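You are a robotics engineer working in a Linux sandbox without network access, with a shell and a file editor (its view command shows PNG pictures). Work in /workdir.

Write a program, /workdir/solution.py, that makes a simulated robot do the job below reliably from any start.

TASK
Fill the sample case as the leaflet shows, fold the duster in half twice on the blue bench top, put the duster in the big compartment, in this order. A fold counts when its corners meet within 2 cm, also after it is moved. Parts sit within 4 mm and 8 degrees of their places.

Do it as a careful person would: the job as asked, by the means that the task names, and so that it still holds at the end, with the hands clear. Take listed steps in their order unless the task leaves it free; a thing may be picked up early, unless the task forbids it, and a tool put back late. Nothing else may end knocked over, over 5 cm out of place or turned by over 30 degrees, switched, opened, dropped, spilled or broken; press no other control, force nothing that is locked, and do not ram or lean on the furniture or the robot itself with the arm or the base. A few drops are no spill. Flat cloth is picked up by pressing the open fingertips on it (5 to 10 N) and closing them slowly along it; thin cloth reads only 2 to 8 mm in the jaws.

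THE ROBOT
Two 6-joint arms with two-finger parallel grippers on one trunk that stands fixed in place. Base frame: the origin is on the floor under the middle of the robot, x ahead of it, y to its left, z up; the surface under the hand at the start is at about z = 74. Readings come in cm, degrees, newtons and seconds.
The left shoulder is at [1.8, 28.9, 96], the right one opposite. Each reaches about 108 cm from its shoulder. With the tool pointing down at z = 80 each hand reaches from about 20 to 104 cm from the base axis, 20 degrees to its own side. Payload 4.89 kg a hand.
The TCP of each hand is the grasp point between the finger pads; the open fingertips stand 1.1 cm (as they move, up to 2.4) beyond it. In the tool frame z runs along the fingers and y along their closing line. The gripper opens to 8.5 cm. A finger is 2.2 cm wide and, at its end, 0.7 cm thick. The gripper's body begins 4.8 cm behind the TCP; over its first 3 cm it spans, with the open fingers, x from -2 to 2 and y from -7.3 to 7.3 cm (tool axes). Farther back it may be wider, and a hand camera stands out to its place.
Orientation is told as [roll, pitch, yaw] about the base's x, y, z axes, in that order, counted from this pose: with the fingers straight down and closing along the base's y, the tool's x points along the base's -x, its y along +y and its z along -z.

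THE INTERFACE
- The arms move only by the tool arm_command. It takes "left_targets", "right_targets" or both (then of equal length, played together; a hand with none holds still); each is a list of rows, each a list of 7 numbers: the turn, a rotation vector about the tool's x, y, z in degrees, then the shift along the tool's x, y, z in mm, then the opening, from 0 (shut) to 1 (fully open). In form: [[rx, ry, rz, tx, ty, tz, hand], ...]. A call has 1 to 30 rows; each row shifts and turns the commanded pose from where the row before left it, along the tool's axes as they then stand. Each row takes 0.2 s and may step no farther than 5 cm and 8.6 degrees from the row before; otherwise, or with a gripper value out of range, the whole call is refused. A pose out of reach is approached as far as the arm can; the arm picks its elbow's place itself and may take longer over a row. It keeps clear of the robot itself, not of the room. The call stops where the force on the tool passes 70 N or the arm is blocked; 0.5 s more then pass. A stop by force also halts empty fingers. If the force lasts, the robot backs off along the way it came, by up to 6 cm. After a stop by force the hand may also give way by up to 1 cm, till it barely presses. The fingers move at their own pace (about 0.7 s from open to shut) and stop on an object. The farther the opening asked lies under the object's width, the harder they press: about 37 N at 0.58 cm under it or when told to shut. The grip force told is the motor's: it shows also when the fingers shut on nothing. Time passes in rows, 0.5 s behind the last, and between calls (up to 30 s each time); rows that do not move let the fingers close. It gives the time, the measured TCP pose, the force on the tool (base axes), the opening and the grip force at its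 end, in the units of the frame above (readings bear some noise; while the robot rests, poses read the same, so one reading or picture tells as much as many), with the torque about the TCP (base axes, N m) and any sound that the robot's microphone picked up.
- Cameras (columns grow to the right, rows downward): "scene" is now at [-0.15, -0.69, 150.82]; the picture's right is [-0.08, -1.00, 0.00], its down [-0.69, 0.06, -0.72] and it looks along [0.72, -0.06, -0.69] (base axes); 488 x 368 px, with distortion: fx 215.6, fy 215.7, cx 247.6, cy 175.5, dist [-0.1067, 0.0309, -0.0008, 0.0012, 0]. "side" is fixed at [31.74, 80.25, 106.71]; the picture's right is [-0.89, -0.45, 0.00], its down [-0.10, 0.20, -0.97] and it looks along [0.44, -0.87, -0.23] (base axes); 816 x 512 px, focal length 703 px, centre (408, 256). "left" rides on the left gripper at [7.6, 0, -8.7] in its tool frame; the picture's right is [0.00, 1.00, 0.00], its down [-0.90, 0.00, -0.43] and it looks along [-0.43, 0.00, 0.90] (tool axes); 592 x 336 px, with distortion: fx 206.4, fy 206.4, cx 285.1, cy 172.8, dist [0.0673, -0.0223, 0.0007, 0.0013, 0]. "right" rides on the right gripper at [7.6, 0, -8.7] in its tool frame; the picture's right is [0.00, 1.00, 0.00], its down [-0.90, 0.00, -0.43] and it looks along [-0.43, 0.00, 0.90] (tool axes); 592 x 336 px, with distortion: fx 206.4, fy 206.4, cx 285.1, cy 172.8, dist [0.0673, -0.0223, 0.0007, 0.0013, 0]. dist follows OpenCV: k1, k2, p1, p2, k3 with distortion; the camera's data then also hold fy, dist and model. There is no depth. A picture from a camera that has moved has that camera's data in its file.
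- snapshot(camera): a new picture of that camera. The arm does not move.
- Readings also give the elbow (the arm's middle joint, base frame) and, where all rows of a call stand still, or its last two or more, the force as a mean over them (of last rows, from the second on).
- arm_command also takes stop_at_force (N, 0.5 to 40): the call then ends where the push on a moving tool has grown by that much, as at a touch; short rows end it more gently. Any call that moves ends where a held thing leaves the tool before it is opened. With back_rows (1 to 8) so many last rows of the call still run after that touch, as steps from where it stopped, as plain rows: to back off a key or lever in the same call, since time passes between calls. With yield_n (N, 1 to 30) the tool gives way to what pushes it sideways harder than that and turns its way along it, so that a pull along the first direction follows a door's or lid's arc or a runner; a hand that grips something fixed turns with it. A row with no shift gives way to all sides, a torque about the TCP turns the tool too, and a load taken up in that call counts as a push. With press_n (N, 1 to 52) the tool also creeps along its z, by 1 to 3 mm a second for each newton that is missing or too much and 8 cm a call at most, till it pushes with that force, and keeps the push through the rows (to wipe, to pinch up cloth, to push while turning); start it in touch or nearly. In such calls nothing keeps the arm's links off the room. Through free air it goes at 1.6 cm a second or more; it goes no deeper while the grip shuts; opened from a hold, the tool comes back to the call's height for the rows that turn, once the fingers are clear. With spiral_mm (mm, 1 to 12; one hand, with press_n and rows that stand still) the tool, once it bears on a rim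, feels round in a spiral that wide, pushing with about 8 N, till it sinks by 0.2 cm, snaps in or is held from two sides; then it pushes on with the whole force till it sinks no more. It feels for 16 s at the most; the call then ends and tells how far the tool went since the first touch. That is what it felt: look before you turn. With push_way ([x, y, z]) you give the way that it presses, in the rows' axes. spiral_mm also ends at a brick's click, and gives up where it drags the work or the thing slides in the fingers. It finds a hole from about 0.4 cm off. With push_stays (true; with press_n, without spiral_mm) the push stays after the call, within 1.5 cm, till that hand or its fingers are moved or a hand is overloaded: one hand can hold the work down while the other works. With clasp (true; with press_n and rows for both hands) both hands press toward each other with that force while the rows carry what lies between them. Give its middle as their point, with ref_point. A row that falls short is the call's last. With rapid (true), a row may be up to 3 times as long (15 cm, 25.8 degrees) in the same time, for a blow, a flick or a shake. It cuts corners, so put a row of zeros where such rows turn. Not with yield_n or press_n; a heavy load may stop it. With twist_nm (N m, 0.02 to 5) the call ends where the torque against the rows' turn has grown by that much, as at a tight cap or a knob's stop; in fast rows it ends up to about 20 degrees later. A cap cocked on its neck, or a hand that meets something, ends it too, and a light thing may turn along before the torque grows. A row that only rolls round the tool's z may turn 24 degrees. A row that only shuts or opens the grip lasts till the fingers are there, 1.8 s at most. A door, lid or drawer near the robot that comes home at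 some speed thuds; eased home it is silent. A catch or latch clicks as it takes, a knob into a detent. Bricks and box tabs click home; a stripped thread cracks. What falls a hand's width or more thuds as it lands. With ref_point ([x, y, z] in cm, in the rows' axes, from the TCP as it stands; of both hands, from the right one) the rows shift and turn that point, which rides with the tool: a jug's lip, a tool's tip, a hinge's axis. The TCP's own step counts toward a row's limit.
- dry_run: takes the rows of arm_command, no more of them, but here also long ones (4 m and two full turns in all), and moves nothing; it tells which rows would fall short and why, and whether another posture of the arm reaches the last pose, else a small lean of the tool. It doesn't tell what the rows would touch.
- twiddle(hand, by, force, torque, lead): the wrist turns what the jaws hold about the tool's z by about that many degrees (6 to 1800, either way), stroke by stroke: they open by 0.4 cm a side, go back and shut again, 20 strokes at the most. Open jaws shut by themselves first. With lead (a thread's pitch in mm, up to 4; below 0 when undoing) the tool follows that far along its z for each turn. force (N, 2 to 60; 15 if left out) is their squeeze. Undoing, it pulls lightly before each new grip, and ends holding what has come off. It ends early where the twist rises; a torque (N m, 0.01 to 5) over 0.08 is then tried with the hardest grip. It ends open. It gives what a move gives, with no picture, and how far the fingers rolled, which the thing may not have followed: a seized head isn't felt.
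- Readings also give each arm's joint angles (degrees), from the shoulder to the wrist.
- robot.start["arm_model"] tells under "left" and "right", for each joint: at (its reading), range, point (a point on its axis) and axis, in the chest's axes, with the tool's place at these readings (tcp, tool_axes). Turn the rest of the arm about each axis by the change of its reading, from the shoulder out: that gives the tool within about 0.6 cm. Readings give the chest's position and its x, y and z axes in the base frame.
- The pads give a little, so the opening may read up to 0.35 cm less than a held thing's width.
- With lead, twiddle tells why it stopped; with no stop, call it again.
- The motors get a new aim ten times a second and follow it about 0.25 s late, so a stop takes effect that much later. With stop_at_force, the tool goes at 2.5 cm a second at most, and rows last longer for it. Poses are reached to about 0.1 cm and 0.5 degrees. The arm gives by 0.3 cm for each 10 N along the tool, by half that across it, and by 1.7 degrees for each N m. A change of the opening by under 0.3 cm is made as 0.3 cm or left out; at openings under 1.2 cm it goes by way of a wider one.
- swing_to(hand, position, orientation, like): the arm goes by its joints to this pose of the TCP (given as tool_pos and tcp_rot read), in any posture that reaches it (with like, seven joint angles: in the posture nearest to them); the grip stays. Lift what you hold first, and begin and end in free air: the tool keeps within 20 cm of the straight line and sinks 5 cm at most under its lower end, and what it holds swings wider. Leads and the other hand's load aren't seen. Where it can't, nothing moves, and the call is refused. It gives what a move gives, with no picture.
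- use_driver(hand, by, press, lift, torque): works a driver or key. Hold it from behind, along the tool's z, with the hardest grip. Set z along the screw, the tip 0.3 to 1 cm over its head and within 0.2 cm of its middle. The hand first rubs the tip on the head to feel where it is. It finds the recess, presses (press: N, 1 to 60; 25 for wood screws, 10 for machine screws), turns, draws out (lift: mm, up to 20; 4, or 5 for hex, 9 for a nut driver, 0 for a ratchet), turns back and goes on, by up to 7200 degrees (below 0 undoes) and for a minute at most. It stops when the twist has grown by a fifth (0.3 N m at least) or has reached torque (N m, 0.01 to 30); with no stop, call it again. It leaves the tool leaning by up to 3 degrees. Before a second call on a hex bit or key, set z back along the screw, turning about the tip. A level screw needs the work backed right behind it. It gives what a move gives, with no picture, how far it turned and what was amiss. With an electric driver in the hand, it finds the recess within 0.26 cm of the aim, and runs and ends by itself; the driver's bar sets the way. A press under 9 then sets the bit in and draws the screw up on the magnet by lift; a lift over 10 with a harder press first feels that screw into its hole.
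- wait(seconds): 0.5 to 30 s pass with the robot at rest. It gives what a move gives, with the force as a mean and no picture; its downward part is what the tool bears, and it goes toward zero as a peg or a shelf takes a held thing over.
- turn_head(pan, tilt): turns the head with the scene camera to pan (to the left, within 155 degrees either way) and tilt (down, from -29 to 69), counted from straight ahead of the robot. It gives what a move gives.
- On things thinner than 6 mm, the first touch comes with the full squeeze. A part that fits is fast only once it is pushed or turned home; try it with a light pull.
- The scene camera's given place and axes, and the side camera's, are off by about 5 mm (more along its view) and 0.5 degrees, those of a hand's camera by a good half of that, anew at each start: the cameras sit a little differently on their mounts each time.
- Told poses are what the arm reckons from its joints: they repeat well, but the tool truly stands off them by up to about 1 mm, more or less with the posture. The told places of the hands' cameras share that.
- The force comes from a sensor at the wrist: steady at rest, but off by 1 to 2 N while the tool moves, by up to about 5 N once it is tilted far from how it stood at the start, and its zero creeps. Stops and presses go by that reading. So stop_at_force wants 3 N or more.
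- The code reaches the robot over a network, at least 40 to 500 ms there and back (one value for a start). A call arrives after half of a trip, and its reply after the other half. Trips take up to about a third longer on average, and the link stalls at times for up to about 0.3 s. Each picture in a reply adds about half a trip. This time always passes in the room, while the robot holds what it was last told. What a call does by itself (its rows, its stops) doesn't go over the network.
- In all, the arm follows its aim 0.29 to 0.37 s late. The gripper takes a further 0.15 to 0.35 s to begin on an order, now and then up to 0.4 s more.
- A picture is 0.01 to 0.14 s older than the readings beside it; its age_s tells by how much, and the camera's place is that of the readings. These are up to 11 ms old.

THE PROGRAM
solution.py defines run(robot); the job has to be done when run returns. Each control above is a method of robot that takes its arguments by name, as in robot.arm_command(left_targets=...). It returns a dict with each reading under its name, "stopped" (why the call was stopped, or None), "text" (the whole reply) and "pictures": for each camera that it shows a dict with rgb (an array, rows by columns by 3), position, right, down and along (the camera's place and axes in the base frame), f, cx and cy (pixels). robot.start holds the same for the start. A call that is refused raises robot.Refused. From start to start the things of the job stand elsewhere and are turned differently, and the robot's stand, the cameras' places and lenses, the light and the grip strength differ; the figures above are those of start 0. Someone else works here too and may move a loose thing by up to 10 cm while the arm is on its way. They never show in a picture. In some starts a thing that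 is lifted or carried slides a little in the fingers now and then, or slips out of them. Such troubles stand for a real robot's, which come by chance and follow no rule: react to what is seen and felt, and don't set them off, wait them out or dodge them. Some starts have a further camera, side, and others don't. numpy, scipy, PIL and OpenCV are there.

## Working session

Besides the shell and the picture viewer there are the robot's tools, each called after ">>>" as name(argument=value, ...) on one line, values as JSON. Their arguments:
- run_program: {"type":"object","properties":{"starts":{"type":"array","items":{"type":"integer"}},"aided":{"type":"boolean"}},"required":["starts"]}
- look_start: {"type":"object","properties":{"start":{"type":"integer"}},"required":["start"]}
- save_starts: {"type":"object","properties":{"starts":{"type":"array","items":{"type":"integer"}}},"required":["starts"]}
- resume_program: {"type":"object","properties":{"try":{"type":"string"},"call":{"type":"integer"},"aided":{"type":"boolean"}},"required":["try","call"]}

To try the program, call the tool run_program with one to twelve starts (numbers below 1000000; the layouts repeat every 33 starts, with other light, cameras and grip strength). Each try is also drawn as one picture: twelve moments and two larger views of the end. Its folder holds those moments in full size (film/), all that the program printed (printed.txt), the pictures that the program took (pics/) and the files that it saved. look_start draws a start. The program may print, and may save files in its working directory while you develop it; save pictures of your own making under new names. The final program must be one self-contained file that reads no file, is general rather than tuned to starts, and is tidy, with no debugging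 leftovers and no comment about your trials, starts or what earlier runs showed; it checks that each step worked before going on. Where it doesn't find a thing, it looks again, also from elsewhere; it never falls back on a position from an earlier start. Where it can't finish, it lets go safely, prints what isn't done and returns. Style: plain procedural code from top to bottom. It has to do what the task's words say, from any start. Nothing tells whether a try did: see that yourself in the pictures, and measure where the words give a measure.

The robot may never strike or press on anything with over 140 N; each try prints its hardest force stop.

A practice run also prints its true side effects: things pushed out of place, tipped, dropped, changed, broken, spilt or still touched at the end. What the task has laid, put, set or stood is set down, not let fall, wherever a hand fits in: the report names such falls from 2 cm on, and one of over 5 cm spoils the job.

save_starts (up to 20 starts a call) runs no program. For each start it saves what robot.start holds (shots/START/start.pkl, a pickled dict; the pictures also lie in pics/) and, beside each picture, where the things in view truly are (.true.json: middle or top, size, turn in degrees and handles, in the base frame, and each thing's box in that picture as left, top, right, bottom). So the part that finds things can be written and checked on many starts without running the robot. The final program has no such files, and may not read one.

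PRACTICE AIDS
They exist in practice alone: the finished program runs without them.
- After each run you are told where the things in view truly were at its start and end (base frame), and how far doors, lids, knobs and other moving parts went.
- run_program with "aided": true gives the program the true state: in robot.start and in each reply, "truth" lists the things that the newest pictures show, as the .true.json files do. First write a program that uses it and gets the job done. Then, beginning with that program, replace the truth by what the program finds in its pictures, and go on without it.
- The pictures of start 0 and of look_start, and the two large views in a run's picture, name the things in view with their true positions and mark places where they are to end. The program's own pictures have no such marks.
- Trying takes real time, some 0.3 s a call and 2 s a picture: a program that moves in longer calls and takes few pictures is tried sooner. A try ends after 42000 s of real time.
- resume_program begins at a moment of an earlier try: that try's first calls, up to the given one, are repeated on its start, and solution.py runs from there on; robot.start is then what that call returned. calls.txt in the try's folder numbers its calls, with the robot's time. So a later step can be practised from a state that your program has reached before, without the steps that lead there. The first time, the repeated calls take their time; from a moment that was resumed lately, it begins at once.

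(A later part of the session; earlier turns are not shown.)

```bash
cd /workdir && cat dev/const.py dev/core.py
```

```text
import cv2
import numpy as np
from scipy.optimize import minimize
from scipy.spatial.transform import Rotation

# Lengths are in cm and angles in degrees, all in the base frame.
HANDS = ('left', 'right')
SIDE = {'left': 1.0, 'right': -1.0}
OTHER = {'left': 'right', 'right': 'left'}
# The tool's axes with the fingers straight down, the widest opening, and the hand camera's place in the tool's axes.
DOWN = np.diag([-1.0, 1.0, -1.0])
JAWS = 8.5
CAMERA = np.array([7.6, 0.0, -8.7])
# The x and z of the upper front edge of the robot's trunk.
TRUNK = np.array([15.4, 80.0])

# The heights of the bench top, of the pockets' floor, of the foam and of the case's rim.
BENCH, FLOOR, FOAM, RIM = 74.0, 74.5, 75.3, 76.2
# The heights of a held part's underside on its way and over its pocket.
CARRY, HOVER = 78.5, 77.4
# The parts in the leaflet's order: their width, length and height, and the middle of their pockets in the case's frame.
STICKS = ('red', 'orange', 'yellow', 'green', 'blue', 'purple', 'pink', 'white')
PARTS = STICKS + ('battery pack', 'remote')
SIZE = {**{name: (1.2, 8.0, 1.5) for name in STICKS}, 'battery pack': (3.0, 5.0, 2.2), 'remote': (3.4, 8.0, 1.7)}
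PLACE = {**{name: (3.272 * (k - 3.5), 10.4) for k, name in enumerate(STICKS)},
         'battery pack': (9.93, -10.35), 'remote': (9.93, -1.12), 'duster': (-4.0, -6.0)}
# The width, length and height with which these parts may lie after a fall: on a side, upside down, or on an end.
FALLEN = {'battery pack': ((2.2, 5.0, 3.0), (3.0, 5.0, 2.2), (2.2, 3.0, 5.0)), 'remote': ((1.7, 8.0, 3.4), (3.4, 8.0, 1.7))}
# A pocket's play, the height of a stick's domed top, the opening above which a held stick lies on its side,
# and the tilt with which a part is dipped into its pocket.
PLAY, DOME, ON_ITS_SIDE, DIP = 0.15, 0.25, 1.32, 9.0
# Half sizes of the case, of its big compartment and of the battery's label.
CASE = np.array([14.5, 16.5])
COMPARTMENT = np.array([9.78, 9.8])
LABEL = np.array([1.75, 1.15])
# The duster's side, the spacing of its outline's points, and the cell of the plan view in which it is sought.
DUSTER, STRIDE, CELL = 30.0, 0.2, 0.12
# How much cloth a pinch gathers, how far an edge overhangs to be taken, and how far from its ends it is taken.
BITE, OVERHANG, MARGIN = 3.6, 2.4, 2.3
# The pitch of a hand whose camera looks at the bench's front edge.
ASLANT = 35
# The robot's time, in seconds, after which nothing is begun anew.
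PATIENCE = 2400.0
# Each thing's colour in full light, in a picture that is balanced on the bench top.
COLOUR = {'red': (262, 69, 62), 'orange': (290, 170, 66), 'yellow': (284, 264, 82), 'green': (74, 220, 110),
          'blue': (69, 152, 275), 'purple': (183, 102, 252), 'pink': (292, 194, 254), 'white': (283, 285, 287),
          'bench': (100, 147, 200)}

state = {}


# ---------------------------------------------------------------- geometry

def unit(v):
    v = np.asarray(v, float)
    return v / max(np.linalg.norm(v), 1e-9)


def heading(degrees):
    return np.array([np.cos(np.radians(degrees)), np.sin(np.radians(degrees))])


def bearing(v):
    return float(np.degrees(np.arctan2(v[1], v[0])))


def across(v):
    return np.array([-v[1], v[0]])


def wrap(angle, period=360.0):
    return (angle + period / 2) % period - period / 2


def pose(xy, z, yaw=0.0, lean=(0.0, 0.0)):
    """A tool pose: x, y, z, yaw, and the degrees by which the fingers lean toward +x and +y."""
    return np.array([xy[0], xy[1], z, yaw, lean[0], lean[1]], float)


def axes(q):
    lean = Rotation.from_rotvec([q[5], -q[4], 0.0], degrees=True)
    return (lean * Rotation.from_euler('z', q[3], degrees=True)).as_matrix() @ DOWN


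def pose_of(position, R):
    lean = unit(R[:2, 2]) * np.degrees(np.arccos(np.clip(-R[2, 2], -1, 1)))
    upright = axes(pose((0, 0), 0, 0, lean)) @ DOWN
    return pose(position, position[2], bearing(-(upright.T @ R)[:, 0]), lean)


def shoulder(hand):
    return np.array([6.0, 42.0 * SIDE[hand], 96.0])


def posture(hand, q):
    """The arm's span from shoulder to wrist, the bearing of its plane, its last three joint angles, and the wrist's place."""
    R = axes(q)
    wrist = q[:3] - 24.2 * R[:, 2] - shoulder(hand)
    offset = -13.4 * SIDE[hand]
    plane = bearing(wrist) - np.degrees(np.arcsin(np.clip(offset / np.hypot(*wrist[:2]), -1, 1)))
    normal = np.append(across(heading(plane)), 0.0)
    link = unit(np.cross(R[:, 2], normal))
    reach = wrist - 10.0 * link - offset * normal
    span = np.linalg.norm(reach)
    forearm = np.arccos(reach[2] / span) + np.arccos(np.clip((span ** 2 + 39.2 ** 2 - 42.5 ** 2) / (78.4 * span), -1, 1))
    pitch = np.degrees(forearm + np.arctan2(link[2], link[:2] @ heading(plane)))
    bend = np.degrees(np.arccos(np.clip(R[:, 2] @ normal, -1, 1)))
    roll = np.degrees(np.arctan2(R[:, 1] @ link, -R[:, 0] @ link))
    return span, plane, pitch, bend, roll, shoulder(hand) + reach


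def reachable(hand, q, most=80.6):
    span, _, pitch, bend, roll, wrist = posture(hand, q)
    from_trunk = np.linalg.norm(np.maximum(wrist[[0, 2]] - TRUNK, 0))
    return 19.0 < span < most and 0.0 < pitch < 268.0 and 20.0 < bend < 160.0 and abs(roll) < 160.0 and from_trunk > 7.8


def unwound(hand, q):
    """The same pose with its yaw counted so that the wrist gets there without meeting its stop."""
    q = q.copy()
    _, plane, _, _, roll, _ = posture(hand, q)
    q[3] = plane - roll + wrap(q[3] - plane + roll)
    return q


# ---------------------------------------------------------------- moving

def call(name, **arguments):
    reply = getattr(state['robot'], name)(**arguments)
    state['now'] = {**state['now'], **reply}
    return reply


def where(hand):
    R = Rotation.from_euler('xyz', state['now'][hand + '_tcp_rot'], degrees=True).as_matrix() @ DOWN
    return unwound(hand, pose_of(state['now'][hand + '_tool_pos'], R))


def gap(hand):
    return state['now'][hand + '_finger_gap']


def row(a, b, opening):
    Ra = axes(a)
    turn = Rotation.from_matrix(Ra.T @ axes(b)).as_rotvec(degrees=True)
    return [float(v) for v in (*turn, *(Ra.T @ (b[:3] - a[:3]) * 10), np.clip(opening / JAWS, 0, 1))]


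def move(paths, opening=None, step=4.8, **options):
    """Takes each hand of paths through its list of poses, the hands in step. Returns why it stopped, if it did."""
    if opening is not None:
        state['opening'].update({hand: opening for hand in paths})
    last = {hand: where(hand) for hand in paths}
    rows = {hand: [] for hand in paths}
    for goals in zip(*paths.values()):
        goals = {hand: unwound(hand, q) for hand, q in zip(paths, goals)}
        count = 1
        for hand, q in goals.items():
            way = np.linspace(last[hand], q, 5)
            turn = 4 * max(np.linalg.norm(row(a, b, 0)[:3]) for a, b in zip(way, way[1:]))
            count = max(count, int(np.ceil(max(np.linalg.norm(q[:3] - last[hand][:3]) / step, turn / 8.1))))
        for hand, q in goals.items():
            way = np.linspace(last[hand], q, count + 1)
            rows[hand] += [row(a, b, state['opening'][hand]) for a, b in zip(way, way[1:])]
        last = goals
    for first in range(0, len(next(iter(rows.values()))), 30):
        reply = call('arm_command', **{hand + '_targets': rows[hand][first:first + 30] for hand in rows}, **options)
        if reply['stopped']:
            return reply['stopped']
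    return None


def go(hand, *path, **options):
    return move({hand: path}, **options)


def jaws(hands, *openings, **options):
    """Works the fingers through these openings while the hands stay."""
    for hand in hands:
        state['opening'][hand] = openings[-1]
    rows = [[0.0] * 6 + [float(np.clip(o / JAWS, 0, 1))] for o in openings]
    return call('arm_command', **{hand + '_targets': rows for hand in hands}, **options)['stopped']


def shifted(q, dx=0.0, dy=0.0, dz=0.0):
    return q + [dx, dy, dz, 0, 0, 0]


def drawn_back(q, distance):
    return shifted(q, *(-distance * axes(q)[:, 2]))


def at_height(q, z):
    return pose(q, z, q[3], q[4:])


def leaning(hand, xy, z, yaw, least=0.0):
    """The pose at this place that leans outward just as far as the arm's reach asks."""
    outward = unit(np.asarray(xy[:2]) - shoulder(hand)[:2])
    for lean in np.arange(least, 56.0, 2.5):
        q = pose(xy, z, yaw, outward * lean)
        if reachable(hand, q):
            break
    return q


def finger_length(opening):
    """How far the fingertips stand beyond the TCP."""
    return np.sqrt(5.715 ** 2 - (opening / 2 - 0.6) ** 2) - 3.285


def tips_at(xy, z, yaw, opening, pitch=0.0, roll=0.0):
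    """The pose with the fingertips' middle over xy and their lowest corner at z."""
    q = pose(xy, z, yaw, heading(yaw) * pitch + heading(yaw + 90) * roll)
    R = axes(q)
    q[:3] -= finger_length(opening) * R[:, 2]
    q[2] += 1.1 * abs(R[2, 0]) + (opening / 2 + 0.7) * abs(R[2, 1])
    return q


def viewing(hand, target, yaw, distance, aside=0.0, least=0):
    """A pose from which the hand's camera sees the target clear of the fingers, or None."""
    for pitch in range(least, 46, 5):
        q = pose(target, target[2], yaw, heading(yaw) * pitch)
        q[:3] -= axes(q) @ (CAMERA + distance * unit([-0.18, 0, 1]) + [0, aside, 0])
        if reachable(hand, q) and q[2] > 82 and (q[:3] + axes(q) @ CAMERA)[0] < 100:
            return q
    return None


def travel(hand, *path, **options):
    """Takes an empty hand along a path, first up and clear of the things on the bench."""
    q = where(hand)
    return go(hand, *([at_height(q, 85)] if q[2] < 84 else []), *path, **options)


def park(hand):
    rest = pose((52, 57 * SIDE[hand]), 100)
    if np.linalg.norm(where(hand)[:3] - rest[:3]) > 1:
        travel(hand, at_height(where(hand), max(where(hand)[2], 90)), rest)


# ---------------------------------------------------------------- seeing

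def project(picture, points):
    """Pixels of points in a picture; far outside it for points that the camera does not face."""
    rel = np.asarray(points, float) - picture['position']
    depth = rel @ picture['along']
    x, y = (rel @ picture[k] / np.maximum(depth, 1e-3) for k in ('right', 'down'))
    r2 = x * x + y * y
    k1, k2, p1, p2, k3 = picture.get('dist', (0, 0, 0, 0, 0))
    radial = 1 + r2 * (k1 + r2 * (k2 + r2 * k3))
    u = (x * radial + 2 * p1 * x * y + p2 * (r2 + 2 * x * x)) * picture['f'] + picture['cx']
    v = (y * radial + 2 * p2 * x * y + p1 * (r2 + 2 * y * y)) * picture.get('fy', picture['f']) + picture['cy']
    return np.where(((depth > 0.5) & (r2 < 3.2))[..., None], np.stack([u, v], -1), -1e4)


def unproject(picture, pixels, z):
    """Where the rays through these pixels meet the level z."""
    K = np.array([[picture['f'], 0, picture['cx']], [0, picture.get('fy', picture['f']), picture['cy']], [0, 0, 1.0]])
    flat = cv2.undistortPointsIter(np.asarray(pixels, float).reshape(-1, 1, 2), K,
                                   np.asarray(picture.get('dist', np.zeros(5)), float), None, None,
                                   (cv2.TERM_CRITERIA_COUNT, 20, 0)).reshape(-1, 2)
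    rays = flat[:, :1] * picture['right'] + flat[:, 1:] * picture['down'] + picture['along']
    return (picture['position'] + rays * ((z - picture['position'][2]) / np.minimum(rays[:, 2:], -1e-3)))[:, :2]


def plan_view(picture, image, origin, size, cell, z):
    """An image from this picture's camera, redrawn on the level z: x runs down the rows, y along the columns."""
    x, y = np.meshgrid(*(origin[k] + cell * np.arange(int(size[k] / cell)) for k in (0, 1)), indexing='ij')
    uv = project(picture, np.stack([x, y, np.full_like(x, z)], -1)).astype(np.float32)
    return cv2.remap(image, uv[..., 0], uv[..., 1], cv2.INTER_LINEAR, borderValue=0)
```

```bash
cd /workdir && cat dev/see.py
```

```text
def placed(frame, points):
    """Points given in a frame (x, y, yaw), in the base frame."""
    points = np.asarray(points, float)
    return frame[:2] + points[..., :1] * heading(frame[2]) + points[..., 1:2] * heading(frame[2] + 90)


def within(frame, points):
    """Points of the base frame, in a frame (x, y, yaw)."""
    return (np.asarray(points, float) - frame[:2]) @ np.stack([heading(frame[2]), heading(frame[2] + 90)], 1)


def raised(points, z):
    points = np.asarray(points, float)
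    return np.concatenate([points, np.full_like(points[..., :1], z)], -1)


def rectangle(half):
    return np.array([[1, 1], [-1, 1], [-1, -1], [1, -1]]) * half


def sample(image, pixels):
    pixels = np.asarray(pixels, np.float32)
    return cv2.remap(image, pixels[..., 0], pixels[..., 1], cv2.INTER_LINEAR, borderValue=0)


def corrected(picture, error):
    """The picture with its camera shifted along and turned about the camera's own axes."""
    frame = np.stack([picture[k] for k in ('right', 'down', 'along')], 1)
    turned = frame @ Rotation.from_rotvec(error[3:], degrees=True).as_matrix()
    return {**picture, 'position': picture['position'] + frame @ error[:3],
            'right': turned[:, 0], 'down': turned[:, 1], 'along': turned[:, 2]}


def balanced(picture, gain):
    """The picture with its colours balanced on the bench top; where that is out of view, by the given gain."""
    colours = plan_view(picture, picture['rgb'], (62, picture['position'][1] - 30), (40, 60), 0.5, BENCH)
    colours = colours.reshape(-1, 3).astype(np.float32)
    blue = colours[(colours[:, 2] > 1.3 * colours[:, 0]) & (colours[:, 2] > 1.15 * colours[:, 1]) & (colours[:, 2] > 80)]
    if len(blue) > 600:
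        gain = np.float32(COLOUR['bench'] / np.median(blue, 0))
    colours = picture['rgb'] * gain
    shares = colours / np.maximum(colours.sum(-1, keepdims=True), 1)
    off = {}
    for name, colour in COLOUR.items():
        tones = np.float32([colour, np.minimum(colour, 255 * gain)])
        off[name] = np.minimum(*(np.hypot(shares[..., 0] - tone[0], shares[..., 1] - tone[1])
                                 for tone in tones / tones.sum(1, keepdims=True)))
    return {**picture, 'gain': gain, 'colours': colours, 'light': colours.mean(-1), 'off': off}


def past_fingers(picture, opening):
    """Marks the pixels of a hand camera's picture that the fingers leave free."""
    rows, columns = np.indices(picture['rgb'].shape[:2])
    below = rows - picture['cy'] - 18
    shown = (below < 0) | (abs(columns - picture['cx']) > 28 + 9 * opening + 1.7 * below)
    shown[:5], shown[-5:], shown[:, :5], shown[:, -5:] = 0, 0, 0, 0
    return np.uint8(shown)


def look(camera):
    picture = corrected(call('snapshot', camera=camera)['pictures'][camera], state['error'][camera])
    picture = balanced(picture, state['gain'][camera])
    state['gain'][camera] = picture['gain']
    return {**picture, 'shown': past_fingers(picture, gap(camera)) if camera in HANDS else np.ones_like(picture['rgb'][..., 0])}


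def likeness(picture, name):
    """How much each pixel has the colour of this thing, from 0 to 1."""
    off = dict(picture['off'])
    own = off.pop(name if name in off else 'white')
    dim, bright = {'white': (140, 205), 'remote': (140, 205), 'battery pack': (65, 115), 'foam': (65, 115),
                   'shaded white': (60, 220), 'shaded label': (30, 90)}.get(name, (30, 50))
    return (np.clip(0.5 + (np.min(list(off.values()), 0) - own) / 0.04, 0, 1)
            * np.clip((picture['light'] - dim) / (bright - dim), 0, 1))


def find_edges(picture, like, ends, reach):
    """Looks across short lines (their ends in pixels, the thing on their right) for the thing's edge.

    Returns the pixels of the edge, and for which of the lines it was found.
    """
    middle, along = ends.mean(1), ends[:, 1] - ends[:, 0]
    outward = along[:, ::-1] * [1, -1] / np.maximum(np.linalg.norm(along, axis=1, keepdims=True), 1e-9)
    steps = np.arange(-reach - 2.5, reach + 2.6, 0.5)
    lines = middle[:, None] + steps[:, None] * outward[:, None]
    colours, inside = sample(picture['colours'], lines), sample(like, lines)
    slope = np.linalg.norm(colours[:, 7:-3] - colours[:, 3:-7], axis=-1)
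    drop = inside[:, 1:-9] - inside[:, 9:-1]
    peak = (slope * np.clip(drop, 0, 0.4))[:, 1:-1].argmax(1) + 1
    k = np.arange(len(ends))
    before, top, after = (slope[k, peak + d] for d in (-1, 0, 1))
    offset = steps[peak + 5] + 0.25 * np.clip((after - before) / np.maximum(2 * top - before - after, 1e-6), -2, 2)
    in_view = ((lines > 1) & (lines < np.array(like.shape[::-1]) - 2)).all((1, 2))
    return middle + offset[:, None] * outward, in_view & (drop[k, peak] > 0.2) & (top > 15)


def edge_misses(ends, pixels):
    along = ends[:, 1] - ends[:, 0]
    rel = pixels - ends.mean(1)
    return (rel[:, 0] * along[:, 1] - rel[:, 1] * along[:, 0]) / np.maximum(np.linalg.norm(along, axis=1), 1e-9)


def robust_fit(misses, x, scale):
    """Least squares that heeds wide misses little. The last misses, one for each unknown, are kept in full."""
    for _ in range(6):
        now = misses(x)
        slopes = np.stack([(misses(x + step) - now) / 1e-3 for step in np.eye(len(x)) * 1e-3], 1)
        weights = 1 / np.sqrt(1 + (now / scale) ** 2)
        weights[-len(x):] = 1
        x = x - np.linalg.lstsq(slopes * weights[:, None], now * weights, rcond=None)[0]
    return x


def cut_up(a, b, count):
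    points = np.linspace(a, b, count + 1)
    return np.stack([points[:-1], points[1:]], 1)


# ---------------------------------------------------------------- the case

def pocket(name):
    half = COMPARTMENT if name == 'duster' else (np.array(SIZE[name][:2]) + PLAY) / 2
    return PLACE[name] + rectangle(half)


def foam_edges(empty):
    """The foam's edges round the big compartment and the empty pockets, as short lines in the case's frame."""
    lines = []
    for name in ('duster', *empty):
        corners = pocket(name)
        for k in (3, 0) if name == 'duster' else range(4):
            a, b = corners[k], corners[(k + 1) % 4]
            lines.append(cut_up(a + 0.25 * unit(b - a), b - 0.25 * unit(b - a), max(4, int(np.linalg.norm(b - a) * 1.2))))
    return np.concatenate(lines)


def fit_case(pictures, case, empty, doubt=0.15):
    """Fits the case, and within the given doubt the camera's error, to the foam's edges.

    Returns the case, the error and the share of the edges in view that lie where they should.
    """
    lines = foam_edges(empty)
    likes = [likeness(picture, 'foam') for picture in pictures]

    def drawn(x):
        return [project(corrected(picture, x[3:]), raised(placed(case + x[:3], lines), FOAM)) for picture in pictures]

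    def misses(x):
        return np.concatenate([edge_misses(ends[good], pixels[good]) for ends, (pixels, good) in zip(drawn(x), found)]
                              + [x[:3] / (0.4, 0.4, 0.8), x[3:] / doubt])

    x = np.zeros(9)
    for reach in (7, 3, 2):
        shown = [sample(picture['shown'], ends).all(1) for picture, ends in zip(pictures, drawn(x))]
        found = [find_edges(*given, reach) for given in zip(pictures, likes, drawn(x))]
        found = [(pixels, good & visible) for (pixels, good), visible in zip(found, shown)]
        x = robust_fit(misses, x, reach / 4)
    return case + x[:3], x[3:], (abs(misses(x)[:-9]) < 0.8).sum() / max(sum(map(np.sum, shown)), 25)


def spot_case(picture):
    """The case's rough place, from the pattern of its foam, and how well that pattern fits."""
    cell, origin, half = 0.4, np.array([45.0, picture['position'][1] - 55]), 54
    grey = plan_view(picture, likeness(picture, 'foam') - np.float32(picture['colours'].max(-1) < 90), origin, (80, 110), cell, FOAM)
    best = (-1.0, None)
    for yaw in range(0, 360, 3):
        pattern = np.zeros((2 * half + 1,) * 2, np.float32)
        for corners, value in [(rectangle(CASE), -1), (rectangle(CASE - 0.7), 1)] + [(pocket(name), -1) for name in PLACE]:
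            polygon = placed(np.array([0, 0, yaw]), corners)[:, ::-1] / cell + half
            cv2.fillConvexPoly(pattern, np.int32(polygon * 16), value, shift=4)
        _, score, _, at = cv2.minMaxLoc(cv2.filter2D(grey, -1, pattern / abs(pattern).sum(), borderType=cv2.BORDER_CONSTANT))
        if score > best[0]:
            best = score, np.array([*(origin + cell * np.array(at[::-1])), yaw])
    return best[::-1]


# ---------------------------------------------------------------- the parts
# A part's pose is the middle of its underside, the bearing of its length, and the rise of its front end in degrees.

def part_axes(part):
    return Rotation.from_euler('yz', [-part[4], part[3]], degrees=True).as_matrix()


def in_hand(part):
    return part[2] > HOVER - 0.8


def shape(name, part):
    """The corners of what stands out of a part, in its own axes.

    That is a stick's body, the battery's label, and the remote's top face (in the hand, its body).
    """
    width, length, height = SIZE[name]
    if name == 'battery pack':
        return raised(rectangle(LABEL), height)
    if name == 'remote':
        return np.concatenate([raised(rectangle((length / 2, width / 2)), z) for z in ((height, 0) if in_hand(part) else (height,))])
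    hidden = FOAM - FLOOR if abs(part[2] - FLOOR) < 0.2 and np.linalg.norm(within(state['case'], part[:2]) - PLACE[name]) < 1 else 0
    section = [(0, height - DOME) + heading(angle) * (width / 2, DOME) for angle in range(0, 181, 30)]
    section += [(-width / 2, hidden), (width / 2, hidden)]
    return np.array([(end * length / 2, *corner) for end in (1, -1) for corner in section])


def nudged(part, x):
    return part + [*(part_axes(part) @ x[:3]), *x[3:]]


def outline(picture, name, part):
    """The part's outline in a picture, as short lines in the part's own axes."""
    corners = shape(name, part)
    pixels = project(picture, part[:3] + corners @ part_axes(part).T)
    hull = cv2.convexHull(np.float32(pixels), returnPoints=False).ravel()
    return np.concatenate([cut_up(corners[a], corners[b], int(np.clip(np.linalg.norm(pixels[a] - pixels[b]) / 3, 1, 8)))
                           for a, b in zip(hull, np.roll(hull, -1))])


def fit_part(picture, name, part, doubt, first=5):
    """Fits a part's pose to its outline; doubt is along, across and up, then in bearing and rise.

    Returns the pose and the share of the outline that lies where it should.
    """
    shade = {'white': 'shaded white'}
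    if in_hand(part):
        shade.update({'battery pack': 'shaded label', 'remote': 'shaded white'})
    like = likeness(picture, shade.get(name, name))

    def drawn(x):
        moved = nudged(part, x[:5])
        return project(picture, moved[:3] + lines @ part_axes(moved).T)

    def misses(x):
        return np.concatenate([edge_misses(drawn(x)[good], pixels[good]) - x[5], x / (*doubt, 0.3)])

    fits = []
    for along in (0.0, -0.6, 0.6):
        x = np.array([along, 0, 0, 0, 0, 0])
        for reach in (first, 3, 2):
            lines = outline(picture, name, nudged(part, x[:5]))
            pixels, good = find_edges(picture, like, drawn(x), reach)
            x = robust_fit(misses, x, reach / 3)
        fits.append((nudged(part, x[:5]), (abs(misses(x)[:-6]) < 1.0).sum() / len(lines)))
    return max(fits, key=lambda fit: fit[1] - abs(fit[0][4] - part[4]) / 100)


def distance_from(picture, name, part):
    """For each pixel, how many pixels it lies outside the part's outline."""
    outside = np.ones(picture['light'].shape, np.uint8)
    pixels = project(picture, part[:3] + shape(name, part) @ part_axes(part).T)
    cv2.fillConvexPoly(outside, cv2.convexHull(np.int32(pixels * 16)), 0, shift=4)
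    return cv2.distanceTransform(outside, cv2.DIST_L2, 3)


def filled(picture, name, part):
    """The share of the part's outline that has the part's colour."""
    return cv2.mean(np.uint8(likeness(picture, name) > 0.5), np.uint8(distance_from(picture, name, part) == 0))[0]


def level_at(xy, name):
    """The height of what a part at this place lies on."""
    uv = within(state['case'], xy)
    if (abs(uv) > CASE).any():
        return BENCH
    sunk = (abs(uv - PLACE['duster']) < COMPARTMENT).all() or np.linalg.norm(uv - PLACE[name]) < 0.5
    return FLOOR if sunk else FOAM


def well_placed(picture, middle, half, yaw=0.0):
    """Whether the bench top or the case shows round this place, so that a part may lie there."""
    ring = placed(np.array([*middle, yaw]), [heading(angle) * half for angle in range(0, 360, 15)])
    on_bench = sample(likeness(picture, 'bench'), project(picture, raised(ring, BENCH))[None])[0] > 0.5
    on_case = (abs(within(state['case'], ring)) < CASE + 0.5).all(1)
    return (on_bench | on_case).mean() >= 0.5 and 50 < middle[0] < 112 and abs(middle[1]) < 90


def spot_part(picture, name):
    """The part's pose if this picture shows it on its base, on the bench or on the case, else None."""
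    masks = [cv2.morphologyEx(np.uint8(likeness(picture, tone) > 0.5), cv2.MORPH_CLOSE, np.ones((3, 3)))
             for tone in ((name, 'white') if name == 'battery pack' else (name,))]
    width, length = 2 * LABEL[::-1] if name == 'battery pack' else SIZE[name][:2]
    height = SIZE[name][2] * (1.0 if name == 'battery pack' else 0.6)
    least = 0.55 if name == 'battery pack' else 0.4
    best = (least, None)
    for contour in [contour for mask in masks for contour in cv2.findContours(mask, cv2.RETR_LIST, cv2.CHAIN_APPROX_NONE)[0]]:
        if not 16 < len(contour) < 500:
            continue
        level = level_at(unproject(picture, contour, BENCH + height).mean(0), name)
        middle, sides, angle = cv2.minAreaRect(np.float32(unproject(picture, contour, level + height)))
        if not (0.45 * width < min(sides) < width + 1.6 and 0.7 * length < max(sides) < length + 2.0):
            continue
        yaw = angle + 90 * (sides[1] > sides[0])
        lettering = (abs(within(state['case'], middle) - PLACE['duster']) < (5.5, 1.6)).all() and name not in STICKS[:-1]
        if lettering or not well_placed(picture, middle, np.array(SIZE[name][1::-1]) / 2 + 2.0, yaw):
            continue
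        part, share = fit_part(picture, name, np.array([*middle, level, yaw, 0.0]), (1, 1, 0.05, 10, 0.5))
        if DEBUG: print(name, part, share, filled(picture, name, part))
        # A remote that is white all over shows no buttons, so it does not lie on its base.
        if share > best[0] and least < filled(picture, name, part) < (0.85 if name == 'remote' else np.inf):
            best = share, part
    return best[1]


def silhouette(picture, frame, half, low, high):
    """The outline that a box casts from the picture's camera on the level of the foam."""
    eye, corners = picture['position'], placed(frame, rectangle(half))
    cast = [eye[:2] + (corners - eye[:2]) * (eye[2] - FOAM) / (eye[2] - z) for z in (low, high)]
    return cv2.convexHull(np.float32(np.concatenate(cast)))


def stray_patches(picture, name):
    """The outlines of patches that are as black as the battery pack or as white as the remote, and not part of the case."""
    case, origin = state['case'], np.array([50.0, picture['position'][1] - 60])
    inside = sample(picture['light'], project(picture, raised(placed(case, PLACE['duster'] + rectangle(5.0)), FLOOR))[None])
    state['black'] = 0.87 * np.median(inside) if inside.all() else state['black']
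    like = likeness(picture, 'shaded white') > 0.5 if name == 'remote' else cv2.blur(picture['light'], (3, 3)) < state['black']
    mask = plan_view(picture, like * picture['shown'], origin, (62, 120), CELL, FOAM)
    boxes = [(np.eye(2)[k] * end * (CASE[k] - 0.4), np.where(np.eye(2)[k], 0.6, CASE), BENCH, RIM) for k in (0, 1) for end in (1, -1)]
    boxes += [(PLACE[other], np.array(SIZE[other][:2]) / 2 + 0.2, FOAM, FLOOR + SIZE[other][2]) for other in state['seated']]
    for middle, *box in boxes:
        polygon = (silhouette(picture, np.append(placed(case, middle), case[2]), *box) - origin)[..., ::-1] / CELL
        cv2.fillConvexPoly(mask, np.int32(polygon), 0)
    cv2.drawContours(mask, cv2.findContours(mask, cv2.RETR_EXTERNAL, cv2.CHAIN_APPROX_NONE)[0], -1, 1, cv2.FILLED)
    mask = cv2.morphologyEx(mask, cv2.MORPH_OPEN, cv2.getStructuringElement(cv2.MORPH_ELLIPSE, (9, 9)))
    contours = cv2.findContours(mask, cv2.RETR_EXTERNAL, cv2.CHAIN_APPROX_NONE)[0]
    patches = [np.float32(origin + CELL * cv2.convexHull(contour)[:, 0, ::-1]) for contour in contours]
    return [patch for patch in patches if 5 < cv2.contourArea(patch) < 70]


def spot_fallen(picture, name):
    """The size with which the part lies and its pose, from its silhouette. Both are None if it is not to be seen."""
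    def mismatch(frame):
        box = silhouette(picture, frame * (1, 1, 10), np.array(size[1::-1]) / 2, level, level + size[2])
        shared = cv2.intersectConvexConvex(box, patch)[0]
        return 1 - shared / (cv2.contourArea(box) + cv2.contourArea(patch) - shared)

    best = (0.35, None, None)
    for patch in stray_patches(picture, name):
        middle = np.array(cv2.minAreaRect(patch)[0])
        level = level_at(middle, name)
        for size in FALLEN[name] if well_placed(picture, middle, np.full(2, 6.5)) else ():
            start = min((np.append(middle, turn) for turn in np.arange(18)), key=mismatch)
            found = minimize(mismatch, start, method='Nelder-Mead', options={'initial_simplex': start + np.eye(4, 3) / 2, 'xatol': 0.02})
            if DEBUG: print('   fallen', name, size, np.round(found.x * (1, 1, 10), 2), round(found.fun, 3))
            if found.fun < best[0]:
                best = found.fun, size, np.array([*found.x[:2], level, 10 * found.x[2], 0.0])
    return best[1:]


def seat(name):
    """The part's pose in its pocket."""
    return np.array([*placed(state['case'], PLACE[name]), FLOOR, state['case'][2] + 90, 0.0])


def overflow(picture, name):
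    """The cm2 of the part's colour that show outside of where the part would be seen if it sat in its pocket."""
    pixel = (seat(name)[:3] - picture['position']) @ picture['along'] / picture['f']
    away = distance_from(picture, name, seat(name)) * pixel
    rim = (away > 0.12 + pixel) & (away < 1.0)
    for other in STICKS:
        if other != name:
            rim &= distance_from(picture, other, seat(other)) > 3
    return (likeness(picture, name)[rim] > 0.6).sum() * pixel ** 2


def lies_flat(picture, name):
    """Whether a picture from the side shows the part fully down in its pocket."""
    goal = seat(name)
    if name in STICKS:
        log('   check', filled(picture, name, goal), overflow(picture, name))
        return filled(picture, name, goal) > 0.45 and overflow(picture, name) < 0.12
    part, share = fit_part(picture, name, goal, (1, 1, 0.01, 5, 0.1))
    log('   check', share, within(goal[[0, 1, 3]], part[:2]), part[3] - goal[3])
    return share > 0.7 and (abs(within(goal[[0, 1, 3]], part[:2])) < (0.45, 0.3)).all() and abs(part[3] - goal[3]) < 3
```

```bash
cd /workdir && cat dev/parts.py
```

```text
# ---------------------------------------------------------------- surveying

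def empty_pockets():
    return [name for name in PARTS if name not in state['seated']]


def refit_case(picture, stress=()):
    """Brings the case's place up to date. Returns the picture as it fits the case, or None if the case is not there."""
    case, error, share = fit_case([picture], state['case'], empty_pockets() + list(stress))
    log('   case', case, share, error)
    if share < 0.5 or np.linalg.norm(case[:2] - state['case'][:2]) > 1.5:
        return None
    state['case'] = case
    return corrected(picture, error)


def survey(hand, y, x=69.0, z=112.0):
    """Looks down on the bench from high up, and notes where the case and the loose parts are."""
    park(OTHER[hand])
    travel(hand, leaning(hand, (x, y), z, 0.0, 8.0), opening=JAWS)
    picture = look(hand)
    if state['case'] is None or refit_case(picture) is None:
        case, score = spot_case(picture)
        case, _, share = fit_case([picture], case, empty_pockets())
        log('   spot case', case, score, share)
        if score > 0.45 and share > 0.6:
            state['case'] = case
    if state['case'] is not None:
        for name in empty_pockets():
            part = spot_part(picture, name)
            if part is not None and name not in state['fallen']:
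                state['parts'][name] = part
    return picture


def sight(picture, name):
    """The part's pose as this picture shows it, or None. Notes how it lies if it is off its base."""
    size, part = None, spot_part(picture, name)
    if part is None and name in FALLEN:
        size, part = spot_fallen(picture, name)
    state['fallen'].pop(name, None)
    if size is not None:
        state['fallen'][name] = size
    return part


def hand_for(y):
    return 'left' if y > 8 else 'right'


def find_case():
    state['case'], last = None, state['case']
    for y in ([] if last is None else [last[1]]) + [-10, 20, -40, 45, 5]:
        survey(hand_for(y), y)
        if state['case'] is not None:
            return True
    state['case'] = last
    return False


def find_part(name):
    for x, dy, z in ((69, -30, 112), (69, 0, 112), (82, -25, 102), (66, -25, 100), (80, 5, 100), (69, -55, 108), (69, 30, 108)):
        if name not in state['parts']:
            y = state['case'][1] + dy
            part = sight(survey(hand_for(y), y, x, z), name)
            if part is not None:
                state['parts'][name] = part
    return state['parts'].get(name)


def calibrate(hand):
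    """Finds how the hand's camera sits on its mount, from three views of the case."""
    park(OTHER[hand])
    target = np.array([min(state['case'][0], 78), np.clip(state['case'][1] * SIDE[hand], -10, 60) * SIDE[hand], BENCH])
    pictures = []
    for yaw, distance in ((-75, 30), (0, 42), (75, 30)):
        q = viewing(hand, target, yaw + bearing(target - shoulder(hand)) / 2, distance)
        if q is not None:
            travel(hand, q, opening=JAWS)
            pictures.append(look(hand))
    if pictures:
        case, error, share = fit_case(pictures, state['case'], empty_pockets(), 0.3)
        log('calibrate', hand, len(pictures), case, error, share)
        if share > 0.7 and abs(error).max() < 1.5:
            state['case'], state['error'][hand] = case, state['error'][hand] + error


# ---------------------------------------------------------------- filling the case
# A hold is the place of a held part in the tool's axes and the tool's pitch against the part.

def hold_of(q, part):
    return axes(q).T @ (part[:3] - q[:3]), heading(q[3]) @ q[4:] - part[4]


def holding(hold, part):
    """The tool's pose that gives a held part this pose."""
    q = pose(part, part[2], part[3], heading(part[3]) * (hold[1] + part[4]))
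    q[:3] -= axes(q) @ hold[0]
    return q


def held_part(hand, hold):
    q = where(hand)
    return np.array([*(q[:3] + axes(q) @ hold[0]), q[3], heading(q[3]) @ q[4:] - hold[1]])


def workable(hand, q):
    """Whether the hand can come down to this pose without its camera coming near the leaflet."""
    camera = q[:3] + axes(q) @ CAMERA
    return camera[0] < max(q[0] + 4.5, 101) and all(reachable(hand, p, 80.2) for p in (q, shifted(q, dz=3), drawn_back(q, 9)))


def grasp_yaws(hand, part, pitch, twist=0, roll=0):
    """The yaws with which the hand can take the part, the one that leaves the wrist most room first."""
    poses = [tips_at(part, part[2], part[3] + twist + flip, 3.0, pitch, roll) for flip in (0, 180)]
    return [q[3] for q in sorted(poses, key=lambda q: abs(posture(hand, q)[4])) if workable(hand, q)]


def hover_shift(pitch):
    """How far beyond its pocket a part has to hover for the camera to see the pocket's near end."""
    return 1.6 if pitch < 15 else 0.0


def insertion(hand, name, pitch):
    """The yaw and the dip with which the hand can put the part in its pocket, or None."""
    for dip in (DIP, -DIP):
        for yaw in grasp_yaws(hand, seat(name), pitch):
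            hover = tips_at(seat(name)[:2] + heading(yaw) * hover_shift(pitch), HOVER + 0.5, yaw, 1.2, pitch)
            entry = tips_at(seat(name), FOAM + 1.0, yaw, 1.2, pitch + dip)
            if pitch + dip < 37 and reachable(hand, hover, 80.2) and reachable(hand, entry, 80.2):
                return yaw, dip
    return None


def take(hand, name, part, yaw, pitch, roll=0, rise=0.15):
    """Looks at the part from close by, feels for the surface beside it and grips it. Returns the hold, or None."""
    fallen = state['fallen'].get(name)
    (width, length, _), doubt = fallen or SIZE[name], 1.2 if fallen else 0.0
    twist = np.radians(abs(wrap(yaw - part[3], 180)))
    across_jaws = length if twist > 1 else width
    opening = min(JAWS, doubt + (length + 1.2 if twist > 1 else width / np.cos(twist) + 2.2 * np.tan(twist) + 1.6))
    park(OTHER[hand])
    travel(hand, drawn_back(tips_at(part, part[2], yaw, opening, pitch, roll), 9), opening=opening)
    seen = sight(look(hand), name)
    log('   seen', seen, 'for', part, state['fallen'])
    state['parts'].pop(name, None)
    if seen is None:
        return None
    turn = wrap(seen[3] - part[3], 180)
    if np.linalg.norm(seen[:2] - part[:2]) > 2.0 or abs(turn) > 12 or state['fallen'].get(name) != fallen:
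        state['parts'][name] = seen
        return None
    q = tips_at(seen, seen[2], yaw + turn, opening, pitch, roll)
    go(hand, drawn_back(q, 3.5))
    go(hand, drawn_back(q, 0.5), stop_at_force=4)
    if where(hand)[2] < q[2] + 0.7:
        go(hand, shifted(q, dz=-1.1), step=0.25, stop_at_force=3.5)
    above = where(hand)[2] - q[2]
    log('   touch', above)
    if above > (0.45 if seen[2] == BENCH else 1.0):
        state['hindered'].add(name)
        go(hand, drawn_back(where(hand), 5))
        return None
    q = shifted(q, dz=above + rise + finger_length(across_jaws) - finger_length(opening))
    go(hand, q)
    jaws([hand], 0.0)
    log('   gap', gap(hand))
    if not -0.35 - doubt < gap(hand) - across_jaws < doubt + (0.6 if twist < 0.1 else 1.5):
        let_go(hand, opening)
        return None
    return hold_of(where(hand), np.array([*seen[:2], seen[2] + above, q[3], 0.0]))


def let_go(hand, opening):
    jaws([hand], min(opening, JAWS))
    go(hand, shifted(where(hand), dz=3))


def carry(hand, hold, part):
    """Lifts the held part just over the case's rim and brings it to this pose. Returns whether it is still held."""
    width = gap(hand)
    now = held_part(hand, hold)
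    height = CARRY if np.linalg.norm(part[:2] - now[:2]) > 3 else HOVER
    if not go(hand, shifted(where(hand), dz=max(height - now[2], 0))):
        go(hand, shifted(holding(hold, part), dz=height - part[2]), holding(hold, part), step=4.0)
    return gap(hand) > width - 0.5


def set_down(hand, hold, name, part):
    """Lays the held part on the bench in this pose, by touch."""
    if carry(hand, hold, part + [0, 0, HOVER - BENCH, 0, 0]):
        q = holding(hold, part)
        if not go(hand, shifted(q, dz=1.2), stop_at_force=4):
            go(hand, shifted(q, dz=-1.0), step=0.25, stop_at_force=3.5)
        state['parts'][name] = part
    let_go(hand, gap(hand) + 1.6)


def free_spot(near, suits, half=(5.5, 3.6)):
    """A pose for a part on a bare piece of the bench that suits the given test, or None."""
    picture = survey(hand_for(state['case'][1] - 8), state['case'][1] - 8)
    bare = np.uint8((likeness(picture, 'bench') > 0.5) & (picture['light'] > 105)) * picture['shown']
    cloth = np.uint8(likeness(picture, 'yellow') > 0.5)
    cloth = cv2.dilate(cv2.erode(cloth, np.ones((9, 9))), np.ones((35, 35)))
    footprint = np.stack(np.meshgrid(*(np.linspace(-h, h, int(h * 3)) for h in half)), -1)
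    spots = [np.array([x, state['case'][1] + dy, BENCH, yaw, 0.0])
             for x in range(66, 92, 2) for dy in range(-56, 42, 2) for yaw in range(0, 180, 30)]
    for spot in sorted(spots, key=lambda spot: np.linalg.norm(spot[:2] - near[0]) + np.linalg.norm(spot[:2] - near[1]) + spot[0]):
        points = placed(spot[[0, 1, 3]], footprint)
        if points[..., 0].min() > 61.5 and sample(bare, project(picture, raised(points, BENCH))).all():
            ways = np.linspace(near, [spot[:2]] * 2, 30)
            if not sample(cloth, project(picture, raised(ways, BENCH + 2))).any() and suits(spot):
                return spot
    return None


def rough_grasp(name, part):
    """Any way to take the part: the hand, its yaw, pitch and roll. None if there is none."""
    twists = (90, 0) if name in state['hindered'] else (0, 15, -15, 30, -30)
    options = [(twist, pitch, roll) for twist in twists for pitch in range(-35, 36, 5) for roll in (0, 8, -8, 16, -16, 24, -24)]
    for twist, pitch, roll in sorted(options, key=lambda o: twists.index(o[0]) / 2 + abs(o[1]) / 25 + abs(o[2]) / 5):
        for hand in (hand_for(part[1]), OTHER[hand_for(part[1])]):
            for yaw in grasp_yaws(hand, part, pitch, twist, roll):
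                return hand, yaw, pitch, roll
    return None


def relay(name, part, suits, half=(5.5, 3.6)):
    """Brings the part to a bare spot that suits the given test. Returns whether it got there."""
    grasp = rough_grasp(name, part)
    state['hindered'].discard(name)
    if grasp is None:
        state['parts'].pop(name, None)
        return False
    hand, yaw, pitch, roll = grasp
    twist = 90 * round(wrap(yaw - part[3], 180) / 90)
    spot = free_spot([part[:2], seat(name)[:2]], lambda spot: grasp_yaws(hand, spot, pitch, twist) and suits(spot), half)
    log('   relay', grasp, spot)
    hold = None if spot is None else take(hand, name, part, yaw, pitch, roll)
    if hold is None:
        return False
    if roll:
        hold = np.array([0, 0, finger_length(gap(hand)) + 0.5]), pitch
    set_down(hand, hold, name, np.array([*spot[:3], grasp_yaws(hand, spot, pitch, twist)[0], 0.0]))
    if name in state['parts']:
        state['parts'][name] = spot
    return name in state['parts']


def rollers(part, pitches):
    """The hands and their yaws that can hold the part by its ends at both of these pitches."""
    return [(hand, yaw) for hand in HANDS[::-1] for yaw in grasp_yaws(hand, part, pitches[0], 90)
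            if yaw in grasp_yaws(hand, part, pitches[1], 90)]


def roll_over(hand, name, yaw, pitches, width, height):
    """Holds a part by its ends, turns it from one pitch to the other and sets it down. Returns its place, or None."""
    hold = take(hand, name, state['parts'][name], yaw, pitches[0], rise=max(height / 2 - 0.7, 0.15))
    if hold is None:
        return None
    middle = held_part(hand, hold) + [0, 0, height / 2, 0, 0]
    hold = hold_of(where(hand), middle)
    rolled = middle + [0, 0, min(width - height, 0) / 2, 0, pitches[1] - pitches[0]]
    clear = middle[2] + (np.hypot(width, height) - height) / 2 + 0.85
    go(hand, *(shifted(holding(hold, part), dz=clear - part[2]) for part in (middle, rolled)))
    go(hand, holding(hold, rolled), step=0.25, stop_at_force=3.5)
    let_go(hand, JAWS)
    return np.array([*middle[:2], BENCH, middle[3] + 90, 0.0])


def set_upright(name):
    """Rolls a stick that lies on its side back onto its base, trying both ways."""
    pitches, part = (-40, 30), find_part(name)
    if part is None or not relay(name, part, lambda spot: rollers(spot, pitches), (7.0, 4.5)):
        return
    hand, yaw = rollers(state['parts'][name], pitches)[0]
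    for way in (1, -1):
        part = roll_over(hand, name, yaw, pitches[::way], SIZE[name][2], SIZE[name][0])
        yaws = [] if part is None else grasp_yaws(hand, part, 0)
        if not yaws or take(hand, name, part, yaws[0], 0) is None:
            return
        state['parts'][name] = np.array([*where(hand)[:2], BENCH, where(hand)[3], 0.0])
        upright = gap(hand) < ON_ITS_SIDE
        let_go(hand, 3.0)
        if upright:
            return


def turn_face_up(name, part):
    """Rolls a fallen battery pack or remote on, face by face, till it lies on its base."""
    pitches = (-45, 35)
    if not relay(name, part, lambda spot: all(rollers(spot + [dx, 0, 0, 0, 0], pitches) for dx in (0, -2, 2)), (7.0, 6.0)):
        return
    for _ in range(7):
        ways = rollers(state['parts'][name], pitches) if name in state['fallen'] and name in state['parts'] else []
        if not ways:
            return
        (hand, yaw), (width, length, height) = ways[0], state['fallen'][name]
        part = roll_over(hand, name, yaw, pitches, width, height)
        log('   rolled', name, (width, length, height), hand, yaw, part)
        if part is not None:
            state['parts'][name], state['fallen'][name] = part, (height, length, width)


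def dipped(goal, name, dip, inset, z, aside):
    """The part's pose with one end low at the height z, that end lying inset from its place in the pocket."""
    end = -np.sign(dip) * SIZE[name][1] / 2
    low = np.array([*placed(goal[[0, 1, 3]], (end - np.sign(end) * inset, aside)), z, goal[3], dip])
    return nudged(low, np.array([-end, 0, 0, 0, 0]))


def insert(hand, hold, name, yaw, dip):
    """Dips one end of the held part into its pocket, draws it against the pocket's end and levels it.

    Returns 'in', 'lost', or 'held' if the part has to be laid down and taken anew.
    """
    for aside in (0.0, 0.09, -0.09, 0.0):
        goal = seat(name)
        goal[3] = yaw + wrap(goal[3] - yaw, 180)
        if not carry(hand, hold, nudged(goal, np.array([hover_shift(hold[1]), 0, HOVER - FLOOR, 0, 0]))):
            return 'lost'
        picture = look(hand)
        picture['shown'] *= distance_from(picture, name, held_part(hand, hold)) > 12
        picture = refit_case(picture, [name] * 2)
        if picture is None:
            return 'held'
        part, share = fit_part(picture, name, held_part(hand, hold), (0.5, 0.3, 0.15, 0.3, 2), 9)
        log('   in hand', part_axes(part).T @ (part[:3] - held_part(hand, hold)[:3]), (part - held_part(hand, hold))[3:], share, filled(picture, name, part))
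        if share < 0.45 or abs(part[4]) > 10:
            return 'held'
        hold = hold_of(where(hand), part)
        goal = seat(name)
        goal[3] = yaw + wrap(goal[3] - yaw, 180)

        def aim(tilt, inset, z):
            return holding(hold, dipped(goal, name, tilt, inset, z, aside))

        go(hand, aim(dip, 0.4, FOAM + 1.4), aim(dip, 0.4, FOAM + 0.3))
        log('   entry', within(goal[[0, 1, 3]], where(hand)[:2]) - within(goal[[0, 1, 3]], aim(dip, 0.4, FOAM + 0.3)[:2]))
        stopped = go(hand, aim(dip, 0.4, FOAM - 0.45), step=0.25, stop_at_force=3.5)
        log('   dipped', within(goal[[0, 1, 3]], where(hand)[:2]) - within(goal[[0, 1, 3]], aim(dip, 0.4, FOAM + 0.3)[:2]), state['now'][hand + '_wrist_force'])
        if not stopped:
            go(hand, aim(dip, -0.03, FOAM - 0.45), aim(dip / 2, -0.06, FOAM - 0.4))
            log('   half', state['now'][hand + '_wrist_force'])
            if not go(hand, aim(dip / 4, -0.06, FOAM - 0.4), aim(dip / 100, -0.06, FOAM - 0.3), step=0.2, stop_at_force=6):
                go(hand, aim(dip / 100, -0.03, FLOOR - 0.2), step=0.2, stop_at_force=3.5)
            log('   depth', FOAM - held_part(hand, hold)[2], held_part(hand, hold)[4], state['now'][hand + '_wrist_force'])
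            if held_part(hand, hold)[2] < FOAM - 0.25:
                let_go(hand, SIZE[name][0] + 1.0)
                return 'in'
    return 'held'


def sits_well(hand, name, yaw):
    """Looks at the part's pocket from the side, where a part that is not fully down stands out."""
    views = [viewing(hand, seat(name)[:3], turn, 19, aside) for turn in (yaw, yaw + 180) for aside in (13, -13)]
    for q in sorted((q for q in views if q is not None), key=lambda q: abs(wrap(q[3] - yaw)) + q[0])[:2]:
        travel(hand, q)
        picture = look(hand)
        state['seated'].add(name)
        picture = refit_case(picture)
        state['seated'].discard(name)
        if picture is not None and lies_flat(picture, name):
            return True
    return False


def press_home(hand, name, yaw, pitch):
    """Presses lightly with the shut fingers on both ends of a part that lies in its pocket."""
    for end in (1, -1):
        xy = seat(name)[:2] + end * heading(yaw) * (SIZE[name][1] / 2 - 1.3)
        q = tips_at(xy, FLOOR + SIZE[name][2], yaw, 0.0, pitch)
        if reachable(hand, q):
            travel(hand, shifted(q, dz=6), shifted(q, dz=1.3), opening=0.0)
            go(hand, shifted(q, dz=-0.4), step=0.3, stop_at_force=7)
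            log('   pressed', where(hand)[2] - q[2], state['now'][hand + '_wrist_force'])
            go(hand, shifted(q, dz=3), opening=3.0)


def route(name, part):
    """The hand and its pitch that take the part from this pose straight to its pocket, or None."""
    for pitch in (0, 5, 10, -5, 15, -10, 20, -15, 25, -20, -25, 30):
        for hand in HANDS[::-1]:
            if grasp_yaws(hand, part, pitch) and insertion(hand, name, pitch):
                return hand, pitch
    return None


def put_in(name, part):
    """One go at bringing a part to its pocket. Returns whether it sits there."""
    log(name, part, '#%d' % state.get('n', 0), state['now']['time_s'])
    if name in state['fallen']:
        turn_face_up(name, part)
        return False
    way = route(name, part) if part[2] < BENCH + 0.3 and name not in state['hindered'] else None
    if way is None:
        relay(name, part, lambda spot: route(name, spot))
        return False
    hand, pitch = way
    log('   way', way, insertion(hand, name, pitch))
    rise = 0.55 - 0.004 * abs(pitch) if name in STICKS else 0.7
    hold = take(hand, name, part, grasp_yaws(hand, part, pitch)[0], pitch, rise=rise)
    if hold is None:
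        return False
    origin = held_part(hand, hold)
    if name in STICKS and gap(hand) > ON_ITS_SIDE:
        let_go(hand, 3.0)
        state['parts'][name] = origin
        set_upright(name)
        return False
    yaw, dip = insertion(hand, name, pitch)
    outcome = insert(hand, hold, name, yaw, dip)
    log('   outcome', outcome)
    if outcome == 'held':
        set_down(hand, hold, name, origin)
        find_case()
    if outcome != 'in':
        return False
    if sits_well(hand, name, yaw):
        return True
    press_home(hand, name, yaw, pitch)
    return sits_well(hand, name, yaw)


def check_parts():
    """Looks over the whole case, and forgets the parts that do not show in their pockets."""
    picture = refit_case(survey(hand_for(state['case'][1]), state['case'][1], z=104))
    if picture is not None:
        log('final', [round(filled(picture, name, seat(name)), 2) for name in PARTS])
        state['seated'] = {name for name in state['seated'] if filled(picture, name, seat(name)) > 0.3}
```

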